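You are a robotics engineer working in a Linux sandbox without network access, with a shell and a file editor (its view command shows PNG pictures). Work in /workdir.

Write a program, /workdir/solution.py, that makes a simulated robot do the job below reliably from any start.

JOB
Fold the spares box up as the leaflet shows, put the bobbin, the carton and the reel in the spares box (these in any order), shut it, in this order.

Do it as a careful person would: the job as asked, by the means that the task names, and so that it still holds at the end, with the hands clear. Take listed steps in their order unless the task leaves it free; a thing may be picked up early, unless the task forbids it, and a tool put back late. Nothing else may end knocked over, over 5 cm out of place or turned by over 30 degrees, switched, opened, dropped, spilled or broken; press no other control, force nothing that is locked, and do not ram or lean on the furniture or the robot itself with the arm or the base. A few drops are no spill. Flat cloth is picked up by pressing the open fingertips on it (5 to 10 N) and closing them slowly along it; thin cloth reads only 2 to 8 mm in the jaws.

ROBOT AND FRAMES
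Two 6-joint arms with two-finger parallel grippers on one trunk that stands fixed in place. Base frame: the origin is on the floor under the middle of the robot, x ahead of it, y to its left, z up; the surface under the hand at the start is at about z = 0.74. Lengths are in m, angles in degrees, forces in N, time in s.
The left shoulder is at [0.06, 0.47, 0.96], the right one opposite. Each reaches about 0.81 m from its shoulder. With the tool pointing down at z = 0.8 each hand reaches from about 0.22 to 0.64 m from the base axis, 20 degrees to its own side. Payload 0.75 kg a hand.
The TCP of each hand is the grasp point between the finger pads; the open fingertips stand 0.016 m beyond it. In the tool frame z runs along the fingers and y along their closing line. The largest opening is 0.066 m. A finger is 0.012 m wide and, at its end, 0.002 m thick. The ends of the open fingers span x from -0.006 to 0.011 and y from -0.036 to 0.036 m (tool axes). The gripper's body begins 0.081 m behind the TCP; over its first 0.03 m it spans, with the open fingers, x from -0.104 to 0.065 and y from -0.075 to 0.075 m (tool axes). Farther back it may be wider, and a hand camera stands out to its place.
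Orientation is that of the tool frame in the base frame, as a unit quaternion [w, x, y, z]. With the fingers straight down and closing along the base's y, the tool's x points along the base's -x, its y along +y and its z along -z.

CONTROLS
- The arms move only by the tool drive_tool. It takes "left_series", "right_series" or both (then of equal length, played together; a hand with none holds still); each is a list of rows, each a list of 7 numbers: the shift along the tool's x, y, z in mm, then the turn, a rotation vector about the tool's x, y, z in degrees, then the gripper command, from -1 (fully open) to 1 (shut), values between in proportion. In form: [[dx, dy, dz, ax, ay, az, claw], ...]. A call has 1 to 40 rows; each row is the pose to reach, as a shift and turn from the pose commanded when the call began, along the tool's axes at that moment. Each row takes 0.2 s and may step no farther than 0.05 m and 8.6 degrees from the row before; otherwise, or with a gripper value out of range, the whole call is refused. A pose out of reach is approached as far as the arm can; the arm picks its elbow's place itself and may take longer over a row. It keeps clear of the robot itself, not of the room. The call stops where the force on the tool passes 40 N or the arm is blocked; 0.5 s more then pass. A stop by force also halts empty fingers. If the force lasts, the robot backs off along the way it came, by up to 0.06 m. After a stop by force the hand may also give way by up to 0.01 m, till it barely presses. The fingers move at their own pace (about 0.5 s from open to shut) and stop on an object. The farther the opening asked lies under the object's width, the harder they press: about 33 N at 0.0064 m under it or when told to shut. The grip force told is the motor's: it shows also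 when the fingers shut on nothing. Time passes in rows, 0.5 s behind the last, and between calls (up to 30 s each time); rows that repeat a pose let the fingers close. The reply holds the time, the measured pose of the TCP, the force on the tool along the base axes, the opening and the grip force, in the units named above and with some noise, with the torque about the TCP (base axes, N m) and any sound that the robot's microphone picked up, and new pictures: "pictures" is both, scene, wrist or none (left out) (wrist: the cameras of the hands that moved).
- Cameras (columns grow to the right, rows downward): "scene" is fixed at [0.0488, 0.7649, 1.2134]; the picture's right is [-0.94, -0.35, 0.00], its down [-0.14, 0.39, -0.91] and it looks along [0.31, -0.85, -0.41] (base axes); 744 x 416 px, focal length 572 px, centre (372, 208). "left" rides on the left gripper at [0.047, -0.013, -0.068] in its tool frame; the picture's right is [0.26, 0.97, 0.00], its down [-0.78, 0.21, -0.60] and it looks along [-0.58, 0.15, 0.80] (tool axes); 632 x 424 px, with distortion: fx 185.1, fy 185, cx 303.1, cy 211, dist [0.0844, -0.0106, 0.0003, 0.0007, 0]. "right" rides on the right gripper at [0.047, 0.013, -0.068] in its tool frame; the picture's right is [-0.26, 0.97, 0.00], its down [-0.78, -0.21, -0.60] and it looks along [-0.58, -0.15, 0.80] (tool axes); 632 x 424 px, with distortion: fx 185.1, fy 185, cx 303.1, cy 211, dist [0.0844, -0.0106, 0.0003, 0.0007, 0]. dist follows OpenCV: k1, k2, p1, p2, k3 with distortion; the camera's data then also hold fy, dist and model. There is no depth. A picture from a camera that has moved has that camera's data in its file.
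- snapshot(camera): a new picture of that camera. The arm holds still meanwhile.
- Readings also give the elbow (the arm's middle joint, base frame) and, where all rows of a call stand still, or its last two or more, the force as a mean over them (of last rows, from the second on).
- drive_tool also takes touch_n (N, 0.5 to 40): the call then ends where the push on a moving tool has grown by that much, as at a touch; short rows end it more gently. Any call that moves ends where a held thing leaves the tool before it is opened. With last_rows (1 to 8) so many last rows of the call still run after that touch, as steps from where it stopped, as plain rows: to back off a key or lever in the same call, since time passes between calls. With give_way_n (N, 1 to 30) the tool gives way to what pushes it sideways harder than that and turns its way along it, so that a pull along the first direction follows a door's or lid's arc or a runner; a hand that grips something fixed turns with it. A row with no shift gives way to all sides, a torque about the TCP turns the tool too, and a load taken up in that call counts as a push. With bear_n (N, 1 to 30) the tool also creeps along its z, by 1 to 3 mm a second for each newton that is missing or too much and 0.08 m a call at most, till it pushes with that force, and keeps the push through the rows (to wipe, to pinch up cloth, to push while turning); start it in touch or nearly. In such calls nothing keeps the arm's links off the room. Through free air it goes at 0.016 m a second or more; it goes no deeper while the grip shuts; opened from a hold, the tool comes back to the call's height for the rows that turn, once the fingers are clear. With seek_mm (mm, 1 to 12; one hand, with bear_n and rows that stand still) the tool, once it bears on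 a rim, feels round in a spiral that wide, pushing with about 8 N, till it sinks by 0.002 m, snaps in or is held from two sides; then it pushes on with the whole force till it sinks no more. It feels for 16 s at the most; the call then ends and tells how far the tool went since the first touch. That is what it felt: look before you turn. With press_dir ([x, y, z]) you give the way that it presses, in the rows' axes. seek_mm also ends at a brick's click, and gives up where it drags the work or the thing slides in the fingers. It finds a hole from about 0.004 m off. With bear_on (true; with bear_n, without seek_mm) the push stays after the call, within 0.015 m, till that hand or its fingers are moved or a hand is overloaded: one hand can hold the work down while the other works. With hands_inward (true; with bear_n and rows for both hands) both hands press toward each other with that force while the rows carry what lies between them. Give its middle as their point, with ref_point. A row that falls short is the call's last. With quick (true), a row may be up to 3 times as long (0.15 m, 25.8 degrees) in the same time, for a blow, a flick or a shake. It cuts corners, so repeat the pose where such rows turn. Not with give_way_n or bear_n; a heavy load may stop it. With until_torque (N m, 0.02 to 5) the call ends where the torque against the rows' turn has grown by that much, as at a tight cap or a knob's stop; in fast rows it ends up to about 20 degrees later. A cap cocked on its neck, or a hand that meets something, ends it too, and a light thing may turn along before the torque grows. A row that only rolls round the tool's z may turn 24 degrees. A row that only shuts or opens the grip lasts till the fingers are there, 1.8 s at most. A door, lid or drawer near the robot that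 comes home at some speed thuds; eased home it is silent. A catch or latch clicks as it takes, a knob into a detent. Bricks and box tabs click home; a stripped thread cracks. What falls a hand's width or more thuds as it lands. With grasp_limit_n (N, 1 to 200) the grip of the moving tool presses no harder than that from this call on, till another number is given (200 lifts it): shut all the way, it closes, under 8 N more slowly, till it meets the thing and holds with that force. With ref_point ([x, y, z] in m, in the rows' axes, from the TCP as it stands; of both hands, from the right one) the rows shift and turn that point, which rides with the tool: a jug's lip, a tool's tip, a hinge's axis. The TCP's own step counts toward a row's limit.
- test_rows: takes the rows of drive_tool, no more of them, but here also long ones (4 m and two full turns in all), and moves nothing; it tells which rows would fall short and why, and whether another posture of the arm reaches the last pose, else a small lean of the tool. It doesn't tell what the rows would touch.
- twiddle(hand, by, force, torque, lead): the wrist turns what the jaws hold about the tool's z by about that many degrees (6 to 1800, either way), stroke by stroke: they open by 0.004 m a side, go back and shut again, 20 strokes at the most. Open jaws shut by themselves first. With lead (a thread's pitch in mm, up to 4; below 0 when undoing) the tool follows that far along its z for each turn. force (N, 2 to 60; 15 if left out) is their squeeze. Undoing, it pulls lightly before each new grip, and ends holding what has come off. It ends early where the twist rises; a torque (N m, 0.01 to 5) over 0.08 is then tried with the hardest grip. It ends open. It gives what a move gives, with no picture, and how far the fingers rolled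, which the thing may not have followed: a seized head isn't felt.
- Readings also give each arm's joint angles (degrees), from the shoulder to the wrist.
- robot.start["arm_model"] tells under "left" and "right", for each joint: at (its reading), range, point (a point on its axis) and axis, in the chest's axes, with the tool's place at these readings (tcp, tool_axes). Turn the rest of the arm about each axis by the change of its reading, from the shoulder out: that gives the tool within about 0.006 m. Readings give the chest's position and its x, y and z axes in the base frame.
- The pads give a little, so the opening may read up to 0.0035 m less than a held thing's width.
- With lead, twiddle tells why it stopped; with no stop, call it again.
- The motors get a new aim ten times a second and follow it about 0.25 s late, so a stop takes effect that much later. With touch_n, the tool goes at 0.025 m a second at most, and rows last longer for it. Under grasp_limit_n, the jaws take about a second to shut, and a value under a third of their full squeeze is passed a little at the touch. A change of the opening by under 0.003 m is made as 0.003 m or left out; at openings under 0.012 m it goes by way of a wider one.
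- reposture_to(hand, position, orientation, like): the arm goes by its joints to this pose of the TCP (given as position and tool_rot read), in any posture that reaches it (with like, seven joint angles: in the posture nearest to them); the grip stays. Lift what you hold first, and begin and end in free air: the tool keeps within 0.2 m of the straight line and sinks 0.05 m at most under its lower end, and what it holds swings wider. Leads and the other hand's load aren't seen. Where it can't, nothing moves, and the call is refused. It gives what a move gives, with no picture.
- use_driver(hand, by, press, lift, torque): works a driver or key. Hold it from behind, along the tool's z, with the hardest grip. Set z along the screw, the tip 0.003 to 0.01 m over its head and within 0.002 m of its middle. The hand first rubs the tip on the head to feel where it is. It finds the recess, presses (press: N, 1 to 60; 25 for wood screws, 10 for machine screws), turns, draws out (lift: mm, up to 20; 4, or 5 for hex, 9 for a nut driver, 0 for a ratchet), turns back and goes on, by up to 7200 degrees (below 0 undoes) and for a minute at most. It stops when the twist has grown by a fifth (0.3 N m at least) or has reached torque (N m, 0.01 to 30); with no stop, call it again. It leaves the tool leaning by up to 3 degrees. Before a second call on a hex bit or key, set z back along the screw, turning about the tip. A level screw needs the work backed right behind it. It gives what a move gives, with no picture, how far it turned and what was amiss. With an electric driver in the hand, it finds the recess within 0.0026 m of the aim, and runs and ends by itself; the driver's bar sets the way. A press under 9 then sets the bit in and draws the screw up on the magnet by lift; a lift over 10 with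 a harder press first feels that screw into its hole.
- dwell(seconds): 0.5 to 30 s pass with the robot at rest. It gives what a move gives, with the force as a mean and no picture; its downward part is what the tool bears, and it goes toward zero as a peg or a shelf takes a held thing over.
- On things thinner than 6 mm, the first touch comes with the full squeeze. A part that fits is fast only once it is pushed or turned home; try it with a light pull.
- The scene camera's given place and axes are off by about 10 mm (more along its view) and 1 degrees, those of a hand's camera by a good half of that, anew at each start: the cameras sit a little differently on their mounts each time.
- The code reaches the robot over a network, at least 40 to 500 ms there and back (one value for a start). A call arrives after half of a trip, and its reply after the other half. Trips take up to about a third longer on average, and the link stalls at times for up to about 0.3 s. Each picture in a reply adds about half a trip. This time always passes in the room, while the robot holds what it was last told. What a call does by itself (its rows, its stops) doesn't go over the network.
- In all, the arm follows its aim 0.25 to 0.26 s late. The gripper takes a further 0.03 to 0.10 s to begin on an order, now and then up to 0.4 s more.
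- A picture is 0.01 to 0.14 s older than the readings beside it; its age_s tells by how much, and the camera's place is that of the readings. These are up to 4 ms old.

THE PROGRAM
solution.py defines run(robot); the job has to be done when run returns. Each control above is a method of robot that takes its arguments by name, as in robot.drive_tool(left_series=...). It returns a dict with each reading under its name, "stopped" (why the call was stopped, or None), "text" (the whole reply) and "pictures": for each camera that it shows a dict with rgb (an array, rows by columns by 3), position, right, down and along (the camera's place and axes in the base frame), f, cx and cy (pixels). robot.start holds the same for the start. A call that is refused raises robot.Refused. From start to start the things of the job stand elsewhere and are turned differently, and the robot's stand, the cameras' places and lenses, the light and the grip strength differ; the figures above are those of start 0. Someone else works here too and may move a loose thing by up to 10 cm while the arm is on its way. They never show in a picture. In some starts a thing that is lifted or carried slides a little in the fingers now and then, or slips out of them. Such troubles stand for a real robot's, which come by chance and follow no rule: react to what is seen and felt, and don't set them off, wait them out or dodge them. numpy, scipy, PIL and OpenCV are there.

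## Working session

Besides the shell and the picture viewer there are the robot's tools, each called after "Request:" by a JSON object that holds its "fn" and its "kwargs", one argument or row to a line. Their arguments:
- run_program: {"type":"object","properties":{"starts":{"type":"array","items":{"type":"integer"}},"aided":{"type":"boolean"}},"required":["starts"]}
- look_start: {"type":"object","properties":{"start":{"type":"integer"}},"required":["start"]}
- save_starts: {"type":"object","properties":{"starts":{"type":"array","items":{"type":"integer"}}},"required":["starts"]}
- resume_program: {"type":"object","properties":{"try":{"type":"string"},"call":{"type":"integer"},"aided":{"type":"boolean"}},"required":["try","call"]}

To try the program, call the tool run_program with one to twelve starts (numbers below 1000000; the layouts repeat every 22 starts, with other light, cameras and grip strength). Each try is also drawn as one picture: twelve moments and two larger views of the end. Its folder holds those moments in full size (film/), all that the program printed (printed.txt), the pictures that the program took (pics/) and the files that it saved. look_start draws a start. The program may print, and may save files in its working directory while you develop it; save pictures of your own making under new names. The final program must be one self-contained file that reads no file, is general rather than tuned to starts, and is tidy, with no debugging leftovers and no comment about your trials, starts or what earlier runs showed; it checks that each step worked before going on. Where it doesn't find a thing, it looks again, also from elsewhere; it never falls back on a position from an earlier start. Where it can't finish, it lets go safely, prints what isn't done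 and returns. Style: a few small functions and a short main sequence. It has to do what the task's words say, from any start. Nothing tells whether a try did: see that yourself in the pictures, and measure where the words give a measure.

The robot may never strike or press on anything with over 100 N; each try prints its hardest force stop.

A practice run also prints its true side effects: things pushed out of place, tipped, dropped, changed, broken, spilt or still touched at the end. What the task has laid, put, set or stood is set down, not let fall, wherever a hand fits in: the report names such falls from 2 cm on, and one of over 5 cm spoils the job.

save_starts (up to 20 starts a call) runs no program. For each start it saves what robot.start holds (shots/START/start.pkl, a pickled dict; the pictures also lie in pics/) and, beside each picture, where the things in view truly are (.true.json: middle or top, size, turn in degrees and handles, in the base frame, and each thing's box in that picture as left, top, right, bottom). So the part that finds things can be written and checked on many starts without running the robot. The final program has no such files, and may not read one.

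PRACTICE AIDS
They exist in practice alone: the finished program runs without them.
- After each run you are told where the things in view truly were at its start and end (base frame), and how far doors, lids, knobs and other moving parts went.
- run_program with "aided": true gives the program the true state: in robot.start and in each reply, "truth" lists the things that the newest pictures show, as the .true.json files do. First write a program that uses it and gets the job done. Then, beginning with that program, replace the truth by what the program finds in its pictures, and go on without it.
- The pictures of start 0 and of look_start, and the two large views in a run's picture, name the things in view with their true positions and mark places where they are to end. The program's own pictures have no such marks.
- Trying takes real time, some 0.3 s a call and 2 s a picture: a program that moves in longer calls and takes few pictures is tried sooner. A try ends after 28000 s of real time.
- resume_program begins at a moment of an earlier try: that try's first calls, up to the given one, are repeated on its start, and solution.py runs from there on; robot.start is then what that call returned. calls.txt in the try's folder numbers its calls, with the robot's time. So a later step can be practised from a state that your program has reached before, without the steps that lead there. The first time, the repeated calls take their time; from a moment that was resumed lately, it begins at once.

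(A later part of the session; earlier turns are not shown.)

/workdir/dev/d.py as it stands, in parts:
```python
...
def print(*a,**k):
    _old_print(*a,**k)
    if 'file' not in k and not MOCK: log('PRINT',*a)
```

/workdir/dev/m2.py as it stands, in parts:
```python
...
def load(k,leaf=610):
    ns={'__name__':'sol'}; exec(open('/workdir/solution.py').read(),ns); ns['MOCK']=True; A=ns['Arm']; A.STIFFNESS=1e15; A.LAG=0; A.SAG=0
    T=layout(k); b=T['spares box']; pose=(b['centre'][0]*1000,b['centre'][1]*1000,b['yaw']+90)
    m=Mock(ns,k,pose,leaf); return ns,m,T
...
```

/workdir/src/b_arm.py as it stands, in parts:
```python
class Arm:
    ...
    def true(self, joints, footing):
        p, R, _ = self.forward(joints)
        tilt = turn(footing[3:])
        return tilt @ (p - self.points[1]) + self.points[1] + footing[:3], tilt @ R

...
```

```bash
cd /workdir; cat b; cat dev/d.py dev/main0.py dev/m2.py dev/mock.py dev/x2.py dev/a3.py dev/v0.py; cat sheet.py; ls runs | tail -20
```

```text
#!/bin/bash
cd /workdir; python3 - "$@" <<'P'
import sys,glob,ast
fs=sorted(glob.glob('src/*.py'))+sys.argv[1:]
s='\n\n\n'.join(open(f).read().strip('\n') for f in fs)+'\n'; ast.parse(s); open('solution.py','w').write(s)
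P
# ---- development wrappers (never part of the final program)
import pickle, sys, time, copy, os
MOCK=False; RESUME=None
np.set_printoptions(precision=1, suppress=True, linewidth=170)
def log(*a):
    if MOCK: print(*a); return
    with open('log.txt','a') as f: print(*a,file=f)
def truth(r): return {t['name'].replace('spares box ','').replace('lid wing','wing').replace('lid flap','flap'):t for t in r.get('truth',[])}
def t_angles(r): return {k:t['now'] for k,t in truth(r).items() if 'now' in t}
def short(k): return ''.join(w[0] for w in k.split()).upper() if k not in('lid','flap') else k
def t_box(r):
    T=truth(r); a=[];b=[]
    for k,p in (('left side',(0,76.3)),('right side',(0,-76.3)),('front wall',(-66.4,0)),('back wall',(66.6,0))):
        if k in T: a.append(p); b.append(T[k]['pivot'][:2])
    if len(a)<2: return None
    a=np.array(a); b=np.array(b)*1000; A=a-a.mean(0); Bb=b-b.mean(0)
    yaw=np.degrees(np.arctan2((A[:,0]*Bb[:,1]-A[:,1]*Bb[:,0]).sum(),(A*Bb).sum())); B=turn(Z*yaw)
    return Box.lying(*(b.mean(0)-B[:2,:2]@a.mean(0)),yaw,t_angles(r))
def ints(v): return ' '.join(str(int(round(c))) for c in v)
class Spy:
    def __init__(s,robot): s.robot=robot; s.start=robot.start; s.Refused=robot.Refused; s.n=0; s.r=robot.start; s.shots=[]; s.an={}; s.rig=None; s.gauge=np.zeros(3); s.states=[]; s.count=0; s.skip=0; s.k={}; s.servo=[]
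    def call(s,f,**k):
        r=getattr(s.robot,f)(**k); s.n+=1; s.time=r.get('time_s',s.__dict__.get('time'))
        if f!='snapshot': s.r=r; s.k=k
        elif not MOCK:
            h=LEFT if k['camera']=='left' else RIGHT
            s.shots.append(dict(n=s.n,side=h,pic={a:b for a,b in r['pictures'][k['camera']].items() if a!='rgb'},joints=s.rig.arms[h].joints,gap=s.rig.arms[h].gap,truth=r.get('truth',[])+s.r.get('truth',[]),tag=where(),box=s.rig.box.__dict__.copy(),cal=s.rig.arms[h].errors,bench=s.rig.bench.get(h)))
            pickle.dump(s.shots,open('shots.pkl','wb'))
        return r
    def drive_tool(s,**k): return s.call('drive_tool',**k)
    def dwell(s,**k): return s.call('dwell',**k)
    def snapshot(s,**k): return s.call('snapshot',**k)
def where():
    f=sys._getframe(1); out=[]
    while f:
        n=f.f_code.co_name
        if n in('run','achieve'): break
        if n not in('call','snapshot','views','note','_note','move','<listcomp>','<lambda>','where','drive_tool','_track','push'): out.append(n)
        f=f.f_back
    return '<'.join(out[:2])
_old_note=Rig.note
def _note(g,r):
    _old_note(g,r); s=g.robot
    hands=[h for h in NAME if NAME[h]+'_series' in s.k]
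    if MOCK:
        if s.robot.rep: print(s.n,where(),hands,s.robot.rep)
        return
    msg=f"{s.n} t{r['time_s']:.0f} {where()}"
    for h in hands:
        a=g.arms[h]; s.servo.append(dict(n=s.n,side=h,tag=where(),aim=a.aim-a.offsets,cmd=a.inverse(*a.command,a.joints)[0],q=a.joints,heading=a.heading,force=a.force,rows=s.k[NAME[h]+'_series'][-3:]))
    pickle.dump(s.servo,open('servo.pkl','wb'))
    for h in hands:
        a=g.arms[h]; msg+=f" {a.name[0]}:e[{ints(g.box.axes.T@(a.pose()[0]-a.aimed()[0]))}]F[{ints(g.box.axes.T@r[a.name+'_force'])}]w{a.width:.1f}"
    b=t_box(r)
    if b and 'spares box' in truth(r):
        d=b.spot-g.box.spot-s.gauge; tilt=truth(r)['spares box']['tilt']
        if np.abs(d[:2]).max()>2.4 or abs(d[2])>1.4 or tilt: msg+=f" box[{ints(d)}]"+(f" tilt{tilt}" if tilt else '')
    an={short(k):round(v) for k,v in t_angles(r).items()}; an.update({k:tuple(int(round(c*1000)) for c in t['centre'])+(round(t['yaw']),t['tilt']) for k,t in truth(r).items() if k in SIZES})
    ch={k:v for k,v in an.items() if np.abs(np.subtract(v,s.an.get(k,0))).max()>2}; s.an.update(ch)
    log(msg,' '.join(f'{k}={v}'.replace(' ','') for k,v in ch.items()),(r['stopped'] or '')[:110])
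    for l in r['text'].split('\n'):
        if l.strip() and not l.startswith(('time_s','left_','right_','chest','stopped','left joints','right joints','stops so')): log('   ',l[:200])
Rig.note=_note
_old_init=Rig.__init__
def _init(g,robot):
    s=Spy(robot); _old_init(g,s); s.rig=g
    if MOCK: return
    pickle.dump({k:v for k,v in robot.start.items() if k!='pictures'},open('start.pkl','wb'))
    if RESUME:
        st=min(pickle.load(open('/workdir/runs/%s/states.pkl'%RESUME,'rb')),key=lambda x:abs(x['time']-robot.start['time_s'])); log('resume',st['n'],st['time'],robot.start['time_s'])
        s.n,s.skip,s.gauge=st['n'],st['count'],st['gauge']; g.box=Box(**st['box']); g.items,g.bench=st['items'],st['bench']
        for h in NAME: g.arms[h].__dict__.update(st['arms'][h])
Rig.__init__=_init
_old_achieve=achieve
def achieve(g,step,*a,**k):
    s=g.robot; s.count+=1
    if s.count<=s.skip: return
    if not MOCK: log('==',step.__name__,*[x for x in a if not callable(x)],f'(resume at {s.n}) spot',ints(g.box.spot))
    out=_old_achieve(g,step,*a,**k)
    if MOCK: return out
    if step.__name__=='survey':
        b=t_box(s.r)
        if b: s.gauge=b.spot-g.box.spot; log('gauge',s.gauge,'items',{n:ints(p[0][:2]) for n,p in g.items.items()})
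    s.states.append(copy.deepcopy(dict(n=s.n,time=s.time,count=s.count,gauge=s.gauge,box=g.box.__dict__,items=g.items,bench=g.bench,arms={h:a.__dict__ for h,a in g.arms.items()}))); pickle.dump(s.states,open('states.pkl','wb'))
    return out
_old_track=track; _old_fit=fit; _fits=[]
def fit(*a):
    out=_old_fit(*a); _fits.append(out[1]); return out
def track(g,views,expected):
    s=g.robot; before=g.box.spot; del _fits[:]
    try: _old_track(g,views,expected)
    finally:
        s.shots[-1]['expected']=expected; s.shots[-1]['nviews']=len(views); s.shots[-1]['after']=g.box.__dict__.copy()
        b=t_box(s.r); msg=f"  see {_fits} d[{ints(g.box.spot-before)}]"
        if b: msg+=f" err{(g.box.spot+s.gauge-b.spot).round(1)} "+' '.join(f"{short(k)}:{g.box.angles.get(k,0):.0f}/{v:.0f}" for k,v in b.angles.items() if k in expected or abs(g.box.angles.get(k,0)-v)>8)
        else: msg+=' '+' '.join(f"{short(k)}:{g.box.angles.get(k,0):.0f}" for k in expected)
        log(msg)
_old_print=print
def print(*a,**k):
    _old_print(*a,**k)
    if 'file' not in k and not MOCK: log('PRINT',*a)
def run(robot):
    rig = Rig(robot)
    try:
        achieve(rig, survey)
        fold_box(rig)
        achieve(rig, shut, tries=2)
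    except Trouble as why:
        print("Not done:", why)
import sys; sys.path.insert(0,'/workdir/dev')
from mock import *
import json,glob
def layout(k):
    T={t['name']:t for f in glob.glob(f'/workdir/shots/{k}/pics/*.true.json') for t in json.load(open(f))['things']}
    return T
def load(k,leaf=610):
    ns={'__name__':'sol'}; exec(open('/workdir/solution.py').read(),ns); ns['MOCK']=True; A=ns['Arm']; A.STIFFNESS=1e15; A.LAG=0; A.SAG=0
    T=layout(k); b=T['spares box']; pose=(b['centre'][0]*1000,b['centre'][1]*1000,b['yaw']+90)
    m=Mock(ns,k,pose,leaf); return ns,m,T
if __name__=='__main__':
    for k in eval(sys.argv[1]):
        ns,m,T=load(k); print('==',k,np.round(m.pose)); Box=ns['Box']; m.leaf=max(610,*(T[n]['centre'][0]*1000+50 for n in ns['SIZES']))
        ns['Rig'].views=lambda g,sides=0:[]; ns['search']=lambda *a:Box.lying(*m.pose); ns['calibrate']=lambda *a:(Box.lying(*m.pose),True)
        def track(g,v,e): g.box=g.box.folded({k:(a if a!=12 else 20 if k in g.box.angles else 0) for k,a in e.items()})
        ns['track']=track; m.items={n:(np.r_[np.array(T[n]['centre'][:2])*1000,740],ns['turn']([0,0,T[n]['yaw']])) for n in ns['SIZES']}
        ns['find_item']=lambda v,n:m.items[n]
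        old=ns['choose_spot']; spots=[]
        def cs(g,xs,need=None,*a,**kw):
            need=need or (lambda i,b:12); s=old(g,xs,need,*a,**kw); it=ns['item_cloud'](g,ns['SIZES']); b=Box.lying(*s)
            spots.append(ns['ints'](s)+' /%.0f,%.0f'%(min(12,ns['room'](it,b,-164,272 if len(spots)<2 else 248,-78,78),ns['room'](it,b,-68,68,-100,100)),need(it,b))); return s
        ns['choose_spot']=cs
        oread=ns['Arm'].read
        def read(a,r):
            oread(a,r); w=ns['where']()
            if a.width<.1: a.width=8 if 'raise_lid' in w else 2 if 'grip_walls' in w else 29 if 'pick' in w or 'pack' in w or 'bring' in w else 0
        ns['Arm'].read=read
        if len(sys.argv)>2: exec(sys.argv[2])
        ns['run'](m); print('time',round(m.t),spots)
"""offline robot: follows rows exactly; reports clearances"""
import sys, pickle, numpy as np
from scipy.spatial import cKDTree
from scipy.spatial.transform import Rotation
def slab(x0,x1,y0,y1,z0,z1,d=7):
    g=np.stack(np.meshgrid(*[np.linspace(a,b,max(2,int(abs(b-a)/d)+1)) for a,b in((x0,x1),(y0,y1),(z0,z1))]),-1).reshape(-1,3)
    return g[(np.isclose(g,g.min(0))|np.isclose(g,g.max(0))).any(1)]
def gripper(side,gap):
    P=[]
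    for d in range(0,86,5):
        w0,w1=-6-.4*min(d,63),6+.31*min(d,63)
        if d>70: w0,w1=-22,22
        for s in(1,-1): P.append(slab(w0,w1,s*gap/2,s*(gap/2+2+.36*min(d,75)),16-d,16-d))
    n=sum(map(len,P))
    P+=[slab(-25,25,-62,62,-69,-100),slab(-30,38,-62,62,-98,-101),slab(40,66,-13*side-10,-13*side+10,-71,-99),slab(-27,27,-27,27,-100,-215),slab(-110,-60,-21,21,-97,-150),slab(-70,-25,-12,12,-125,-140)]
    return np.vstack(P),n
class Refused(Exception): pass
class Mock:
    Refused=Refused
    def __init__(s,ns,start,pose,leaf=610,quiet=False):
        s.ns=ns; s.start=pickle.load(open(f'/workdir/shots/{start}/start.pkl','rb')); s.r=dict(s.start); s.t=0; s.leaf=leaf; s.pose=pose
        s.arms={h:ns['Arm'](h,s.start) for h in (1,-1)}; s.q={h:a.joints.copy() for h,a in s.arms.items()}; s.cmd={h:a.told for h,a in s.arms.items()}; s.gap={1:66,-1:66}; s.rep=''; s.off={1:np.zeros(6),-1:np.zeros(6)}
    def cloud(s,h,q):
        a=s.arms[h]; p,R,_=a.forward(q); P,n=gripper(h,s.gap[h]); P=P@R.T+p
        Rm,t=np.eye(3),np.zeros(3); pts=[]
        for point,step in zip(a.points,s.ns['turn'](a.axes*(q-a.zero)[:,None])): pts.append(Rm@point+t); Rm,t=Rm@step,Rm@(point-step@point)+t
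        fore=np.linspace(pts[2],pts[4],30); ring=slab(-20,20,-20,20,-20,20,20)
        return np.vstack([P,(fore[:,None]+ring).reshape(-1,3)]),n
    def drive_tool(s,left_series=None,right_series=None,**kw):
        turn=s.ns['turn']; ser={h:v for h,v in((1,left_series),(-1,right_series)) if v}; n=len(next(iter(ser.values()))); assert n<=40,n
        c0=dict(s.cmd); m=dict(hh=999,trunk=999,bench=999,leaf=999,dq=0,reach=0,q5=99,roll=0); bad=''
        for i in range(n):
            for h,v in ser.items():
                r=np.array(v[i]); pr=np.array(v[i-1]) if i else np.zeros(7); p0,R0=c0[h]
                da=s.ns['turn_of'](turn(pr[3:6]).T@turn(r[3:6]))
                if np.linalg.norm(r[:3]-pr[:3])>50 or np.linalg.norm(da)>8.6: bad+=f' STEP{i}'
                assert -1<=r[6]<=1,r
                s.cmd[h]=p0+R0@r[:3],R0@turn(r[3:6]); a=s.arms[h]; q,ok=a.inverse(*s.cmd[h],s.q[h]); s.gap[h]=(1-r[6])*33
                if not ok: bad+=f' IK{h}:{i}'
                m['dq']=max(m['dq'],np.abs(q-s.q[h]).max()); s.q[h]=q; m['q5']=min(m['q5'],abs(q[4])); m['roll']=max(m['roll'],abs(q[5]))
                p,R=s.cmd[h]; m['reach']=max(m['reach'],np.linalg.norm(p-200*R[:,2]-a.points[1]))
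            C={h:s.cloud(h,s.q[h]+s.off[h]) for h in(1,-1)}
            m['hh']=min(m['hh'],cKDTree(C[1][0]).query(C[-1][0],distance_upper_bound=80)[0].min())
            for h in ser:
                P,k=C[h]; m['trunk']=min(m['trunk'],np.maximum(P[:,0]-168,P[:,2]-840).min()); m['bench']=min(m['bench'],P[k:,2].min()-740)
                L=P[np.abs(P[:,1]-s.pose[1])<220]
                if len(L): m['leaf']=min(m['leaf'],((s.leaf-L[:,0])*.9+(L[:,2]-740)*.42).min())
        s.t+=n*.2+.7; lim=dict(hh=12,trunk=10,bench=22,leaf=15,q5=9)
        s.rep=bad+''.join(f' {k}={v:.0f}' for k,v in m.items() if (k in lim and v<lim[k]) or (k=='dq' and v>16) or (k=='reach' and v>578) or (k=='roll' and v>160))
        return s.reply()
    def reply(s):
        r=dict(s.r); r['stopped']=None; r['text']=''; r['time_s']=round(s.t,1); r['pictures']={}
        for h,a in s.arms.items():
            p,R,_=a.forward(s.q[h]); x,y,z,w=Rotation.from_matrix(R).as_quat(); n=a.name
            r[n+'_position']=p/1000; r[n+'_tool_rot']=[w,x,y,z]; r[n+'_joint angles']=np.insert(s.q[h],2,0); r[n+'_gripper_width']=s.gap[h]/1000
        return r
    def dwell(s,seconds): s.t+=seconds; s.rep=''; return s.reply()
    def snapshot(s,camera): s.rep=''; return s.reply()
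if __name__=='__main__':
    for pose in eval(sys.argv[1]):
        ns={'__name__':'sol'}; exec(open('/workdir/solution.py').read(),ns); ns['MOCK']=True; ns['Arm'].STIFFNESS=1e15; ns['Arm'].LAG=0; ns['Arm'].SAG=0; ns['DQ']={1:np.zeros(6),-1:np.zeros(6)}
        m=Mock(ns,20,pose); print('==',pose); ns['run'](m); print('time',round(m.t))
RESUME='041_start5'
def run(robot):
    rig=Rig(robot); gap=WIDE
    def state():
        p,R=arm.pose(); tip=rig.box.axes.T@(p+R@[0,np.sign(R[1,1])*side*33,16]-rig.box.place); F=rig.box.axes.T@rig.robot.r[NAME[side]+'_force']
        return f"[{side*tip[1]-hv-r:.1f} {tip[2]:.1f}|{side*F[1]:.0f} {F[2]:.0f}|{t_angles(rig.robot.r).get(name,-9):.1f}]"
    for side,part,u,hv,r,trials in ((LEFT,' side',0,76.3,45,[(8,10,[[7]]),(8,14,[[7]]),(8,10,[[0,3.5,7]]),(8,14,[[0,3.5,7]]),(8,14,[[0,2,4,6,8],[10,12],[14,16],[18,20],[22,24],[26,28]])]),
                                    (RIGHT,' side',0,76.3,45,[(8,10,[[7]]),(8,14,[[7]]),(8,10,[[0,3.5,7]]),(8,14,[[0,3,6,10,14,18,22,26]])]),
                                    (LEFT,' wing',182,72,37,[(16,10,[[7]]),(16,14,[[7]]),(16,14,[[0,3,6,10,14,18,22,26]])]),
                                    (RIGHT,' wing',182,72,37,[(16,14,[[0,3,6],[10,14],[18,22],[26]])])):
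        arm=rig.arms[side]; name=NAME[side]+part
        leaning=lambda t:behind(rig,np.array([u,side*hv,0]),side*Y,lean(side,t,15 if u else 0))
        pin(rig,-side,u*.8,25,28,12 if u else 0,leaning(12)(WIDE,r+6,60))
        for tilt,push,calls in trials:
            finger=leaning(tilt); out=[]
            rig.fly({side:finger(gap,r+6,60)},height=55); look(rig,[side])
            rig.settle({side:finger(gap,r+6,10)})
            rig.move({side:[finger(gap,r+4,*p) for p in ((4,),(0,),(0,0,-6))]}); out.append(state())
            rig.move({side:[finger(gap,r,0,push,-5)]}); out.append(state())
            for zs in calls:
                rig.move({side:[finger(gap,np.sqrt(r*r-(.85*z)**2),z,push,0) for z in zs]}); out.append(state())
            rig.move({side:[finger(gap,r+8,zs[-1]+3)]}); out.append(state())
            log('##',short(name),tilt,push,calls[0],*out)
        rig.park()
import sys; sys.path.insert(0,'dev')
exec(open('dev/v0.py').read())
def shots(run,pred):
    S,arms=load(run); out=[]
    for i,s in enumerate(S):
        if 'expected' in s and pred(s): out.append(([view(t,arms) for t in S[i-s['nviews']+1:i+1]],s))
    return out
if __name__=='__main__':
    ims=[]
    for run in ('041_start9','041_start0'):
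        vs,s=shots(run,lambda s:'flap' in s['expected'])[0]
        for v in vs:
            im=draw(v,Box(**s['after'])); im[v.ground>0]=im[v.ground>0]*[.8,1,.8]; ims.append(im)
    grid(ims,2)
import sys,pickle,json,glob,time,os
from PIL import Image
for f in ('a_head','b_arm','c_box','d_view','d_z_things'): exec(open(f'/workdir/src/{f}.py').read())
np.set_printoptions(precision=2, suppress=True, linewidth=170)
def draw(v,box,scale=1,extra=None):
    im=np.uint8(np.clip((np.exp(v.log)-8),0,255)).copy()
    im=cv2.resize(im,None,fx=scale,fy=scale,interpolation=cv2.INTER_CUBIC if scale>1 else cv2.INTER_AREA)
    for b,col in ((extra,(0,255,255)),(box,(255,0,0))):
        if b is None: continue
        for p in b.solids().values():
            h=v.hull(p)
            if len(h): cv2.polylines(im,[np.int32(((v.pixels(h)+.5)*scale-.5)*16)],True,col,1,cv2.LINE_AA,4)
    return im
def grid(ims,cols,out='/workdir/v/s.png'):
    ims=list(ims)+[ims[0]*0]*(-len(ims)%cols)
    Image.fromarray(np.vstack([np.hstack(ims[i:i+cols]) for i in range(0,len(ims),cols)])).save(out)
def t_things(sh): return {t['name'].replace('spares box ','').replace('lid wing','wing').replace('lid flap','flap'):t for t in sh['truth'][::-1]}
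def t_box(T):
    a=[];b=[]
    for k,p in (('left side',(0,76.3)),('right side',(0,-76.3)),('front wall',(-66.4,0)),('back wall',(66.6,0))):
        if k in T: a.append(p); b.append(T[k]['pivot'][:2])
    if len(a)<2: return None
    a=np.array(a); b=np.array(b)*1000; A=a-a.mean(0); Bb=b-b.mean(0)
    yaw=np.degrees(np.arctan2((A[:,0]*Bb[:,1]-A[:,1]*Bb[:,0]).sum(),(A*Bb).sum())); B=turn(Z*yaw)
    return Box.lying(*(b.mean(0)-B[:2,:2]@a.mean(0)),yaw,{k:t['now'] for k,t in T.items() if 'now' in t})
def load(run):
    d=glob.glob(f'/workdir/runs/{run}*')[0]; S=pickle.load(open(d+'/shots.pkl','rb')); st=pickle.load(open(d+'/start.pkl','rb'))
    arms={h:Arm(h,st) for h in NAME}; fs=sorted(glob.glob(d+'/pics/*.png')); fs=[f for f in fs if not os.path.basename(f).startswith('000')][-len(S):]
    for h in NAME:
        c=[s for s in S if s['side']==h][-1]; arms[h].correct(c['cal'] if len(c['cal'])==3 else np.zeros((3,6))); arms[h].bench=c['bench']
    for s,f in zip(S,fs):
        assert NAME[s['side']] in f; s['file']=f
    return S,arms
def view(s,arms):
    a=arms[s['side']]; a.joints=s['joints']; v=View({**s['pic'],'rgb':np.array(Image.open(s['file']).convert('RGB'))},a)
    return v.balance(a.bench if a.bench is not None else v.bench_colour())
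import sys,glob
from PIL import Image, ImageDraw
def sheet(files,out,cols=3,scale=1.0):
    ims=[Image.open(f).convert('RGB') for f in files]
    w=int(max(i.width for i in ims)*scale); h=int(max(i.height for i in ims)*scale)
    W=Image.new('RGB',(w*cols,h*((len(ims)+cols-1)//cols)))
    for j,(i,f) in enumerate(zip(ims,files)):
        i=i.resize((int(i.width*scale),int(i.height*scale)),Image.LANCZOS); ImageDraw.Draw(i).text((3,3),f.split('/')[-1],fill=(255,0,0))
        W.paste(i,((j%cols)*w,(j//cols)*h))
    W.save(out)
if __name__=='__main__':
    sheet(sys.argv[3:],'/workdir/v/s.png',int(sys.argv[1]),float(sys.argv[2]))
038_start10
038_start12
038_start14
038_start4
039_start0
039_start12
039_start20
039_start9
040_start0
040_start12
040_start20
040_start5
040_start7
040_start9
041_start0
041_start12
041_start5
041_start9
042_start5
043_start5
```

```bash
cd /workdir; sed -n '/== raise_lid/,$p' runs/041_start0/log.txt | cut -c1-220; echo; sed -n '/== raise_lid/,$p' runs/041_start12/log.txt | cut -c1-220 | head -60
```

```text
== raise_lid (resume at 339) spot 362 26 0
340 t527 fly<raise_lid l:e[1 1 -2]F[-7 2 2]w0.0 r:e[-1 1 0]F[4 5 -2]w35.0  
  see [286] d[1 0 0] err[-0.6 -0.1  0. ] WT:96/81
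343 t531 raise_lid l:e[0 -1 -2]F[-6 3 2]w0.0 r:e[0 3 0]F[-1 -2 5]w8.5  
344 t532 raise_lid l:e[1 3 -2]F[-7 6 3]w0.0  
345 t538 raise_lid l:e[8 3 5]F[11 -4 0]w0.0 box[0 4 1] tilt1 lid=33 BW=91 
346 t548 wait<raise_lid box[-1 4 2]  
347 t552 raise_lid l:e[-2 0 -6]F[9 -2 -3]w0.0 box[0 4 1] lid=17 
348 t554 raise_lid r:e[0 0 -1]F[4 5 -3]w26.5 box[0 4 1]  
349 t558 fly<park l:e[0 3 -2]F[5 -3 -2]w65.8 r:e[0 1 0]F[-6 -4 -1]w66.0 box[0 4 1] BW=48 
  see [403] d[-2 4 1] err[-1.4 -0.  -0.1] WT:96/81 lid:17/17 BW:47/48
== shut (resume at 351) spot 362 30 2
352 t561 fly<shut l:e[1 2 -1]F[-7 2 2]w0.0 r:e[0 1 0]F[-2 -6 3]w0.0  
  see [189] d[0 0 0] err[-1.5  0.1  0.1] WT:96/81
355 t564 shut l:e[3 2 4]F[-9 6 1]w0.0 r:e[4 -1 -1]F[-4 -5 18]w0.0 box[2 -7 -5] BW=59 
356 t565 shut l:e[0 2 -7]F[10 -5 -3]w0.0 box[2 -7 -5] lid=20 BW=71 
357 t566 shut l:e[1 2 -5]F[10 -4 -3]w0.0 box[2 -7 -5] BW=88 
358 t568 shut l:e[3 3 -1]F[8 -5 -1]w0.0 box[2 -7 -5] lid=38 BW=91 
359 t569 shut l:e[3 2 1]F[7 -3 -1]w0.0 box[2 -7 -5] lid=52 
360 t570 shut l:e[5 2 5]F[9 -3 1]w0.0 r:e[1 -1 -2]F[-4 -3 11]w0.0 box[2 -6 -3] lid=49 flap=78 
361 t571 shut l:e[7 2 7]F[9 -4 2]w0.0 r:e[2 -1 -3]F[-4 -4 17]w0.0 box[2 -6 -3] flap=99 
362 t572 shut l:e[3 1 7]F[3 -1 6]w0.0 r:e[1 -1 -2]F[4 9 9]w0.0 box[2 -6 -3] lid=60 
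363 t573 shut l:e[-3 2 -4]F[4 -2 5]w0.0 r:e[1 -1 -2]F[1 7 9]w0.0 box[2 -6 -3] lid=79 
364 t574 shut l:e[-4 4 -9]F[3 -1 5]w0.0 r:e[1 -2 -3]F[0 2 7]w0.0 box[2 -6 -3] flap=92 lid=89 
365 t576 shut r:e[0 1 0]F[-3 -7 1]w0.0 box[2 -6 -3]  
366 t579 shut l:e[-2 3 -5]F[3 1 8]w0.0 r:e[0 -5 -8]F[-2 1 12]w0.0 box[1 -6 -3] flap=87 lid=94 
367 t584 wait<shut box[1 -6 -3]  
368 t586 shut l:e[0 1 -2]F[0 0 -3]w0.0 box[1 -6 -3]  
369 t588 shut r:e[1 -1 -2]F[0 -1 -4]w0.0 box[1 -6 -3]  
370 t594 wait<shut box[1 -6 -3]  
371 t596 fly<park l:e[-1 1 -1]F[4 -4 -3]w65.8 r:e[0 0 -1]F[6 5 -2]w65.5 box[1 -6 -3]  
  see [390] d[1 -6 -3] err[-0.9 -0.2 -0. ] lid:91/94 BW:89/89 WT:96/81

== raise_lid (resume at 374) spot 363 27 0
375 t608 fly<raise_lid l:e[3 3 -1]F[-6 2 3]w0.0 r:e[-1 -1 -2]F[5 5 -3]w36.3  
  see [187] d[0 0 0] err[-1.9  0.3  0.3] WT:102/83
378 t612 raise_lid l:e[1 1 -1]F[-5 2 3]w0.0 r:e[1 3 2]F[-5 -5 6]w8.4 box[3 1 0]  
379 t613 raise_lid l:e[0 4 -3]F[-6 5 2]w0.0 box[4 1 0]  
380 t619 raise_lid l:e[8 6 3]F[10 -3 1]w0.0 box[1 5 2] tilt1 lid=33 BW=91 
381 t630 wait<raise_lid box[0 5 3]  
382 t634 raise_lid l:e[-1 4 -7]F[9 -3 -4]w0.0 box[1 5 2] lid=17 
383 t636 raise_lid r:e[0 0 -2]F[4 6 -5]w25.5 box[1 5 2]  
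384 t639 fly<park l:e[-1 4 -3]F[6 -4 -3]w66.0 r:e[0 0 2]F[-7 -4 1]w66.0 box[1 5 2] BW=48 
  see [331] d[-2 5 2] err[-2.5  0.  -0.3] WT:104/82 lid:19/17 BW:46/48
== shut (resume at 386) spot 362 32 2
387 t643 fly<shut l:e[1 2 -1]F[-9 1 2]w0.0 r:e[2 1 1]F[-2 -6 1]w0.0 box[2 0 0]  
  see [219] d[-2 1 1] err[-4.   0.8  0.4] WT:104/82
390 t646 shut l:e[3 2 3]F[-3 2 -1]w0.0 r:e[4 -3 -9]F[-2 -3 8]w0.0 box[-10 -21 -5]  
391 t648 shut l:e[-1 4 -9]F[9 -5 -3]w0.0 box[-11 -21 -5] BW=62 
392 t649 shut l:e[-1 3 -7]F[8 -5 -3]w0.0 box[-35 -26 3] BW=59 
393 t651 shut l:e[0 5 -6]F[7 -5 -4]w0.0 box[-54 -39 8]  
394 t652 shut l:e[0 4 -5]F[5 -4 -3]w0.0 box[-66 -48 11]  
395 t653 shut l:e[0 5 -5]F[6 -5 -3]w0.0 r:e[1 -11 -22]F[-2 -4 -1]w0.0 box[-72 -53 13]  
396 t654 shut l:e[0 4 -4]F[5 -4 -3]w0.0 r:e[1 -9 -19]F[-4 -7 1]w0.0 box[-81 -70 21] tilt2 BW=49 
397 t655 shut l:e[-3 2 -1]F[0 0 2]w0.0 r:e[0 -12 -25]F[4 8 -4]w0.0 box[-83 -76 21]  
398 t656 shut l:e[-4 4 -8]F[1 -1 3]w0.0 r:e[0 -13 -25]F[5 7 -3]w0.0 box[-83 -76 21]  
399 t657 shut l:e[-5 6 -10]F[1 1 4]w0.0 r:e[0 -13 -26]F[2 7 -2]w0.0 box[-83 -76 21]  
400 t660 shut r:e[0 1 2]F[-5 -6 0]w0.0 box[-83 -76 21] flap=93 
401 t662 shut l:e[-5 5 -9]F[2 1 5]w0.0 r:e[0 -7 -13]F[0 2 3]w0.0 box[-85 -79 22] BW=44 flap=98 
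402 t668 wait<shut box[-85 -80 22]  
403 t670 shut l:e[0 3 -2]F[1 -1 -3]w0.0 box[-83 -80 20] flap=69 
404 t672 shut r:e[3 -1 -5]F[0 0 -4]w0.0 box[-83 -80 20]  
405 t678 wait<shut box[-83 -80 19]  
406 t680 fly<park l:e[0 4 -2]F[5 -3 -3]w66.0 r:e[-2 0 -3]F[5 5 -3]w66.0 box[-81 -86 17] BW=47 
  see [8, 59] d[0 -52 23] err[81.3 33.7  6.2] lid:58/16 flap:19/69 BW:59/47 WT:104/82
PRINT Went wrong: shut: the back wall stands at 59 degrees
409 t684 fly<park l:e[1 5 -2]F[3 -6 -2]w66.0 r:e[1 0 1]F[-8 0 0]w66.0 box[-81 -34 -7]  
  see [45, 69] d[-21 -14 -7] err[59.8 20.1 -0.4] flap:19/69 lid:60/16 BW:61/46 WT:104/82
PRINT Went wrong: shut: a pose is out of the right arm's reach
PRINT Not done: shut: a pose is out of the right arm's reach
```

View /workdir/runs/041_start0/film.png

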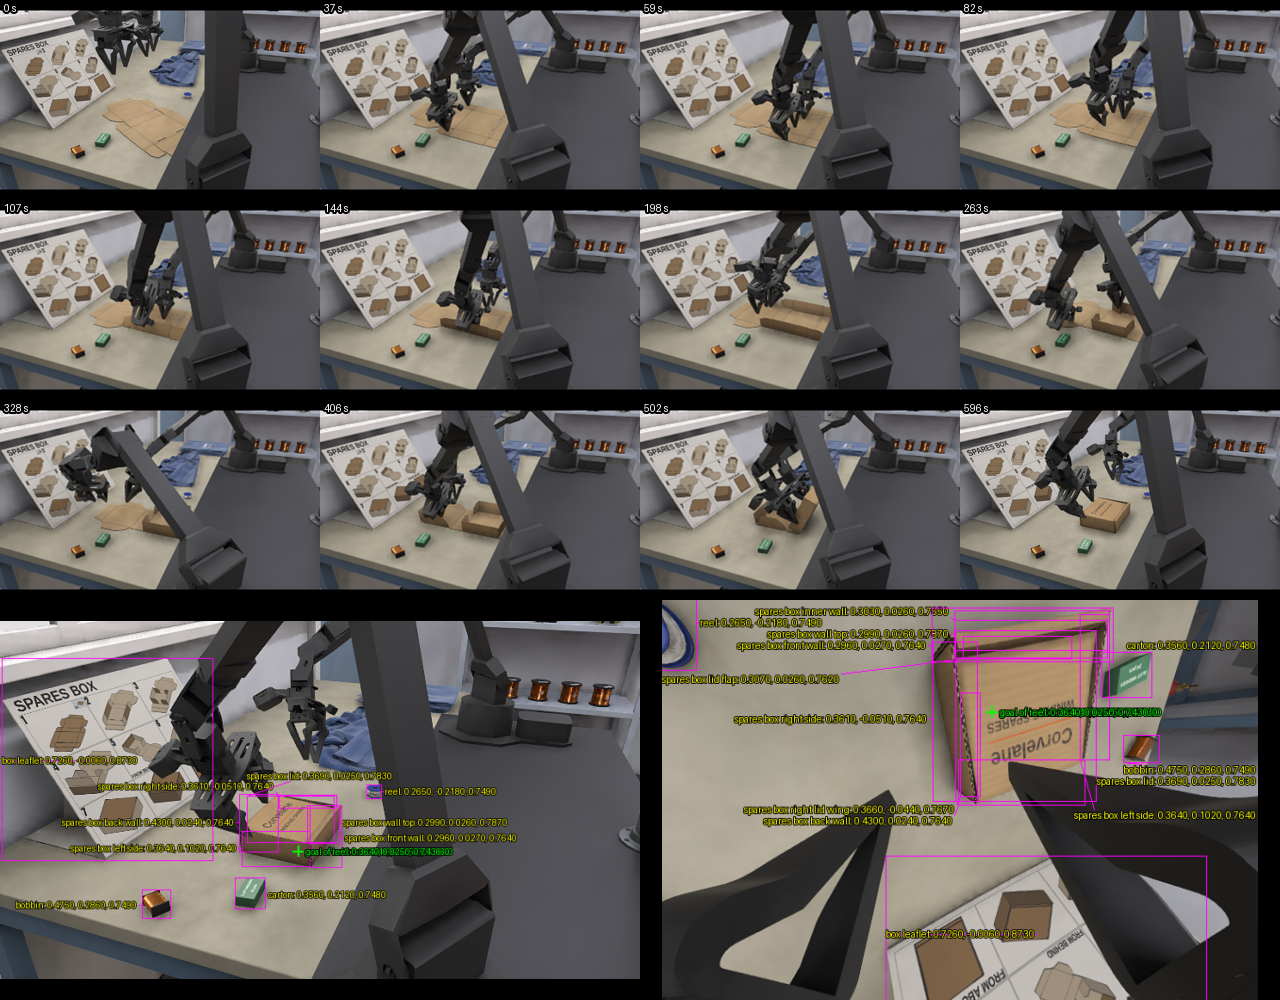

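```bash
cd /workdir; ls v | head -50; python3 - <<'P'
import json,glob,numpy as np
for k in range(22):
    T={t['name']:t for f in glob.glob(f'/workdir/shots/{k}/pics/*.true.json') for t in json.load(open(f))['things']}
    s=' '.join(f"{n[:3]}({T[n]['centre'][0]*1000:.0f},{T[n]['centre'][1]*1000:.0f},{T[n]['yaw']:.0f})" for n in ('carton','bobbin','reel','box leaflet') if n in T)
    print(k,s,[n for n in T if n not in('carton','bobbin','reel','box leaflet') and not n.startswith('spares')])
print(T['box leaflet']); print(T['bobbin'])
P
sed -n '/== fold_front/,/== raise_lid/p' runs/041_start0/log.txt | cut -c1-170 | grep -E "=|heard" | head -40; sed -n '/== raise_lid/,/== shut/p' runs/041_start5/log.txt | cut -c1-200 | head -14
```

```text
leaf0.png
leaf20.png
leaf7.png
m0.txt
m1.txt
s.png
s0.png
sheet0.png
sheet1.png
t.png
0 car(437,208,-83) bob(475,286,149) ree(265,-218,119) []
1 car(521,118,-159) bob(329,170,24) ree(379,-206,-42) []
2 car(403,210,58) bob(309,202,137) ree(351,-172,-29) []
3 car(584,186,76) bob(458,176,-7) ree(403,-158,-66) []
4 car(423,130,151) bob(509,70,-84) ree(365,-248,-153) []
5 car(511,257,-52) bob(317,292,-86) ree(408,-142,-59) []
6 car(493,234,-25) bob(313,243,45) ree(505,-159,-49) []
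7 car(569,236,54) bob(398,233,-34) ree(337,-208,-116) []
8 car(441,169,125) bob(306,180,163) ree(357,-287,-64) []
9 car(553,52,-173) bob(414,96,-72) ree(284,-242,171) []
10 car(317,305,-167) bob(534,268,47) ree(368,-123,-18) []
11 car(432,134,-72) bob(611,120,-8) ree(436,-312,69) []
12 car(421,305,-142) bob(352,305,37) ree(425,-117,-97) []
13 car(515,136,-115) bob(438,123,13) ree(342,-312,-130) []
14 car(426,119,-148) bob(591,86,-2) ree(279,-300,-116) []
15 car(591,139,-159) bob(420,95,-133) ree(294,-310,77) []
16 car(462,125,110) bob(278,89,62) ree(524,-244,94) []
17 car(544,81,99) bob(404,136,82) ree(480,-227,0) []
18 car(331,231,24) bob(409,196,119) ree(361,-143,-103) []
19 car(414,219,49) bob(583,206,79) ree(372,-188,-81) []
20 car(530,168,8) bob(453,191,-82) ree(463,-172,-161) []
21 car(480,208,164) bob(604,227,31) ree(336,-149,156) []
== fold_front (resume at 294) spot 280 28 0
298 t436 grip_walls<fold_front l:e[1 1 -1]F[-4 7 2]w1.8 r:e[1 0 -1]F[-5 -8 1]w1.8 LS=90 RS=90 
300 t442 rock<fold_front l:e[1 1 1]F[2 -2 5]w1.8 r:e[-1 0 2]F[-1 3 1]w1.8 box[-26 1 0] tilt50 LFE=87 FW=46 WT=3 
302 t445 rock<fold_front l:e[2 1 2]F[-8 9 6]w1.8 r:e[2 -1 2]F[-8 -11 5]w1.8 box[1 1 0] tilt2 LFE=84 FW=20 
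303 t447 release_walls<fold_front l:e[0 0 -4]F[-1 1 -4]w31.8 box[2 2 0] tilt2 LS=81 
308 t456 raise_front<fold_front l:e[0 2 -1]F[-4 5 -2]w64.0 box[4 0 0] tilt4 LFE=87 FW=79 RFE=89 
309 t458 raise_front<fold_front l:e[1 1 2]F[-1 0 -4]w63.8 box[3 0 1] tilt1 RFE=86 LFE=84 FW=39 
312 t466 roll_front<fold_front l:e[0 0 1]F[-5 5 2]w39.5 box[5 -1 0] IW=5 WT=6 LFE=88 FW=82 RFE=89 
313 t468 roll_front<fold_front l:e[1 0 3]F[-4 7 6]w56.0 box[5 0 0] LFE=97 WT=43 IW=13 FW=91 RFE=92 
314 t469 roll_front<fold_front l:e[-1 -1 0]F[-5 4 6]w46.0 box[5 0 0] WT=85 LS=89 
315 t470 roll_front<fold_front l:e[2 0 1]F[-2 4 7]w42.3 box[5 0 0] LFE=92 WT=98 IW=30 
316 t472 roll_front<fold_front l:e[3 1 -1]F[-3 5 4]w31.8 box[4 0 0] IW=55 
317 t473 roll_front<fold_front l:e[3 1 0]F[6 -4 3]w8.3 box[4 0 0] IW=108 WT=72 
318 t476 roll_front<fold_front l:e[2 2 -2]F[0 2 -3]w30.2 box[4 0 0] WT=75 IW=104 
320 t482 roll_front<fold_front l:e[0 3 -1]F[0 1 21]w0.0 box[4 0 0] WT=81 IW=98 
    heard: click, click
== crease_back (resume at 326) spot 370 26 0
327 t492 fly<grip_walls l:e[1 0 1]F[-2 5 1]w43.2 r:e[0 2 0]F[-2 -6 2]w43.5 carton=(356,212,748,-82,0) 
332 t502 rock<crease_back l:e[4 2 0]F[-4 7 4]w1.8 r:e[2 0 0]F[-7 -9 2]w1.8 box[-6 1 0] tilt65 BW=65 
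334 t516 rock<crease_back l:e[1 1 2]F[-1 0 7]w1.8 r:e[-1 -1 0]F[-1 0 3]w1.8 BW=31 
== raise_lid (resume at 339) spot 362 26 0
== raise_lid (resume at 404) spot 365 27 0
405 t664 fly<raise_lid l:e[3 0 -4]F[-6 2 2]w0.0 r:e[-2 0 0]F[4 4 -3]w35.1  
  see [219] d[0 -1 0] err[ 0.  -0.3  0.2] 
408 t668 raise_lid l:e[2 -2 -4]F[-5 3 3]w0.0 r:e[2 2 3]F[-2 -4 7]w8.4 box[3 1 0]  
409 t670 raise_lid l:e[2 3 -5]F[-7 6 3]w0.0 box[3 0 0]  
410 t675 raise_lid l:e[30 21 5]F[19 7 1]w0.0 box[1 6 2] tilt9 LBE=102 lid=-8 BW=91 RBE=102 
411 t686 wait<raise_lid box[-3 8 1] tilt9 LBE=110 RBE=110 
412 t690 raise_lid l:e[-2 0 -11]F[10 -3 -3]w0.0 box[-3 8 1] tilt6 LBE=90 RBE=92 lid=-1 BW=47 
413 t692 raise_lid r:e[1 0 -1]F[4 5 -3]w26.4 box[-1 4 0] BW=44 
414 t696 fly<park l:e[-1 0 -5]F[7 -4 -2]w65.8 r:e[0 0 2]F[-6 -4 0]w66.1 box[-1 4 0]  
  see [293] d[-1 5 0] err[-0.3  0.7 -0.1] BW:39/44
PRINT Went wrong: raise_lid: the back wall stands at 39 degrees
417 t698 fly<park l:e[0 0 -4]F[6 -4 -2]w65.8 r:e[0 0 3]F[-6 -5 0]w66.1  
  see [306] d[0 0 0] err[-0.5  0.6 -0. ] Traceback (most recent call last):
  File "<stdin>", line 6, in <module>
KeyError: 'box leaflet'
```

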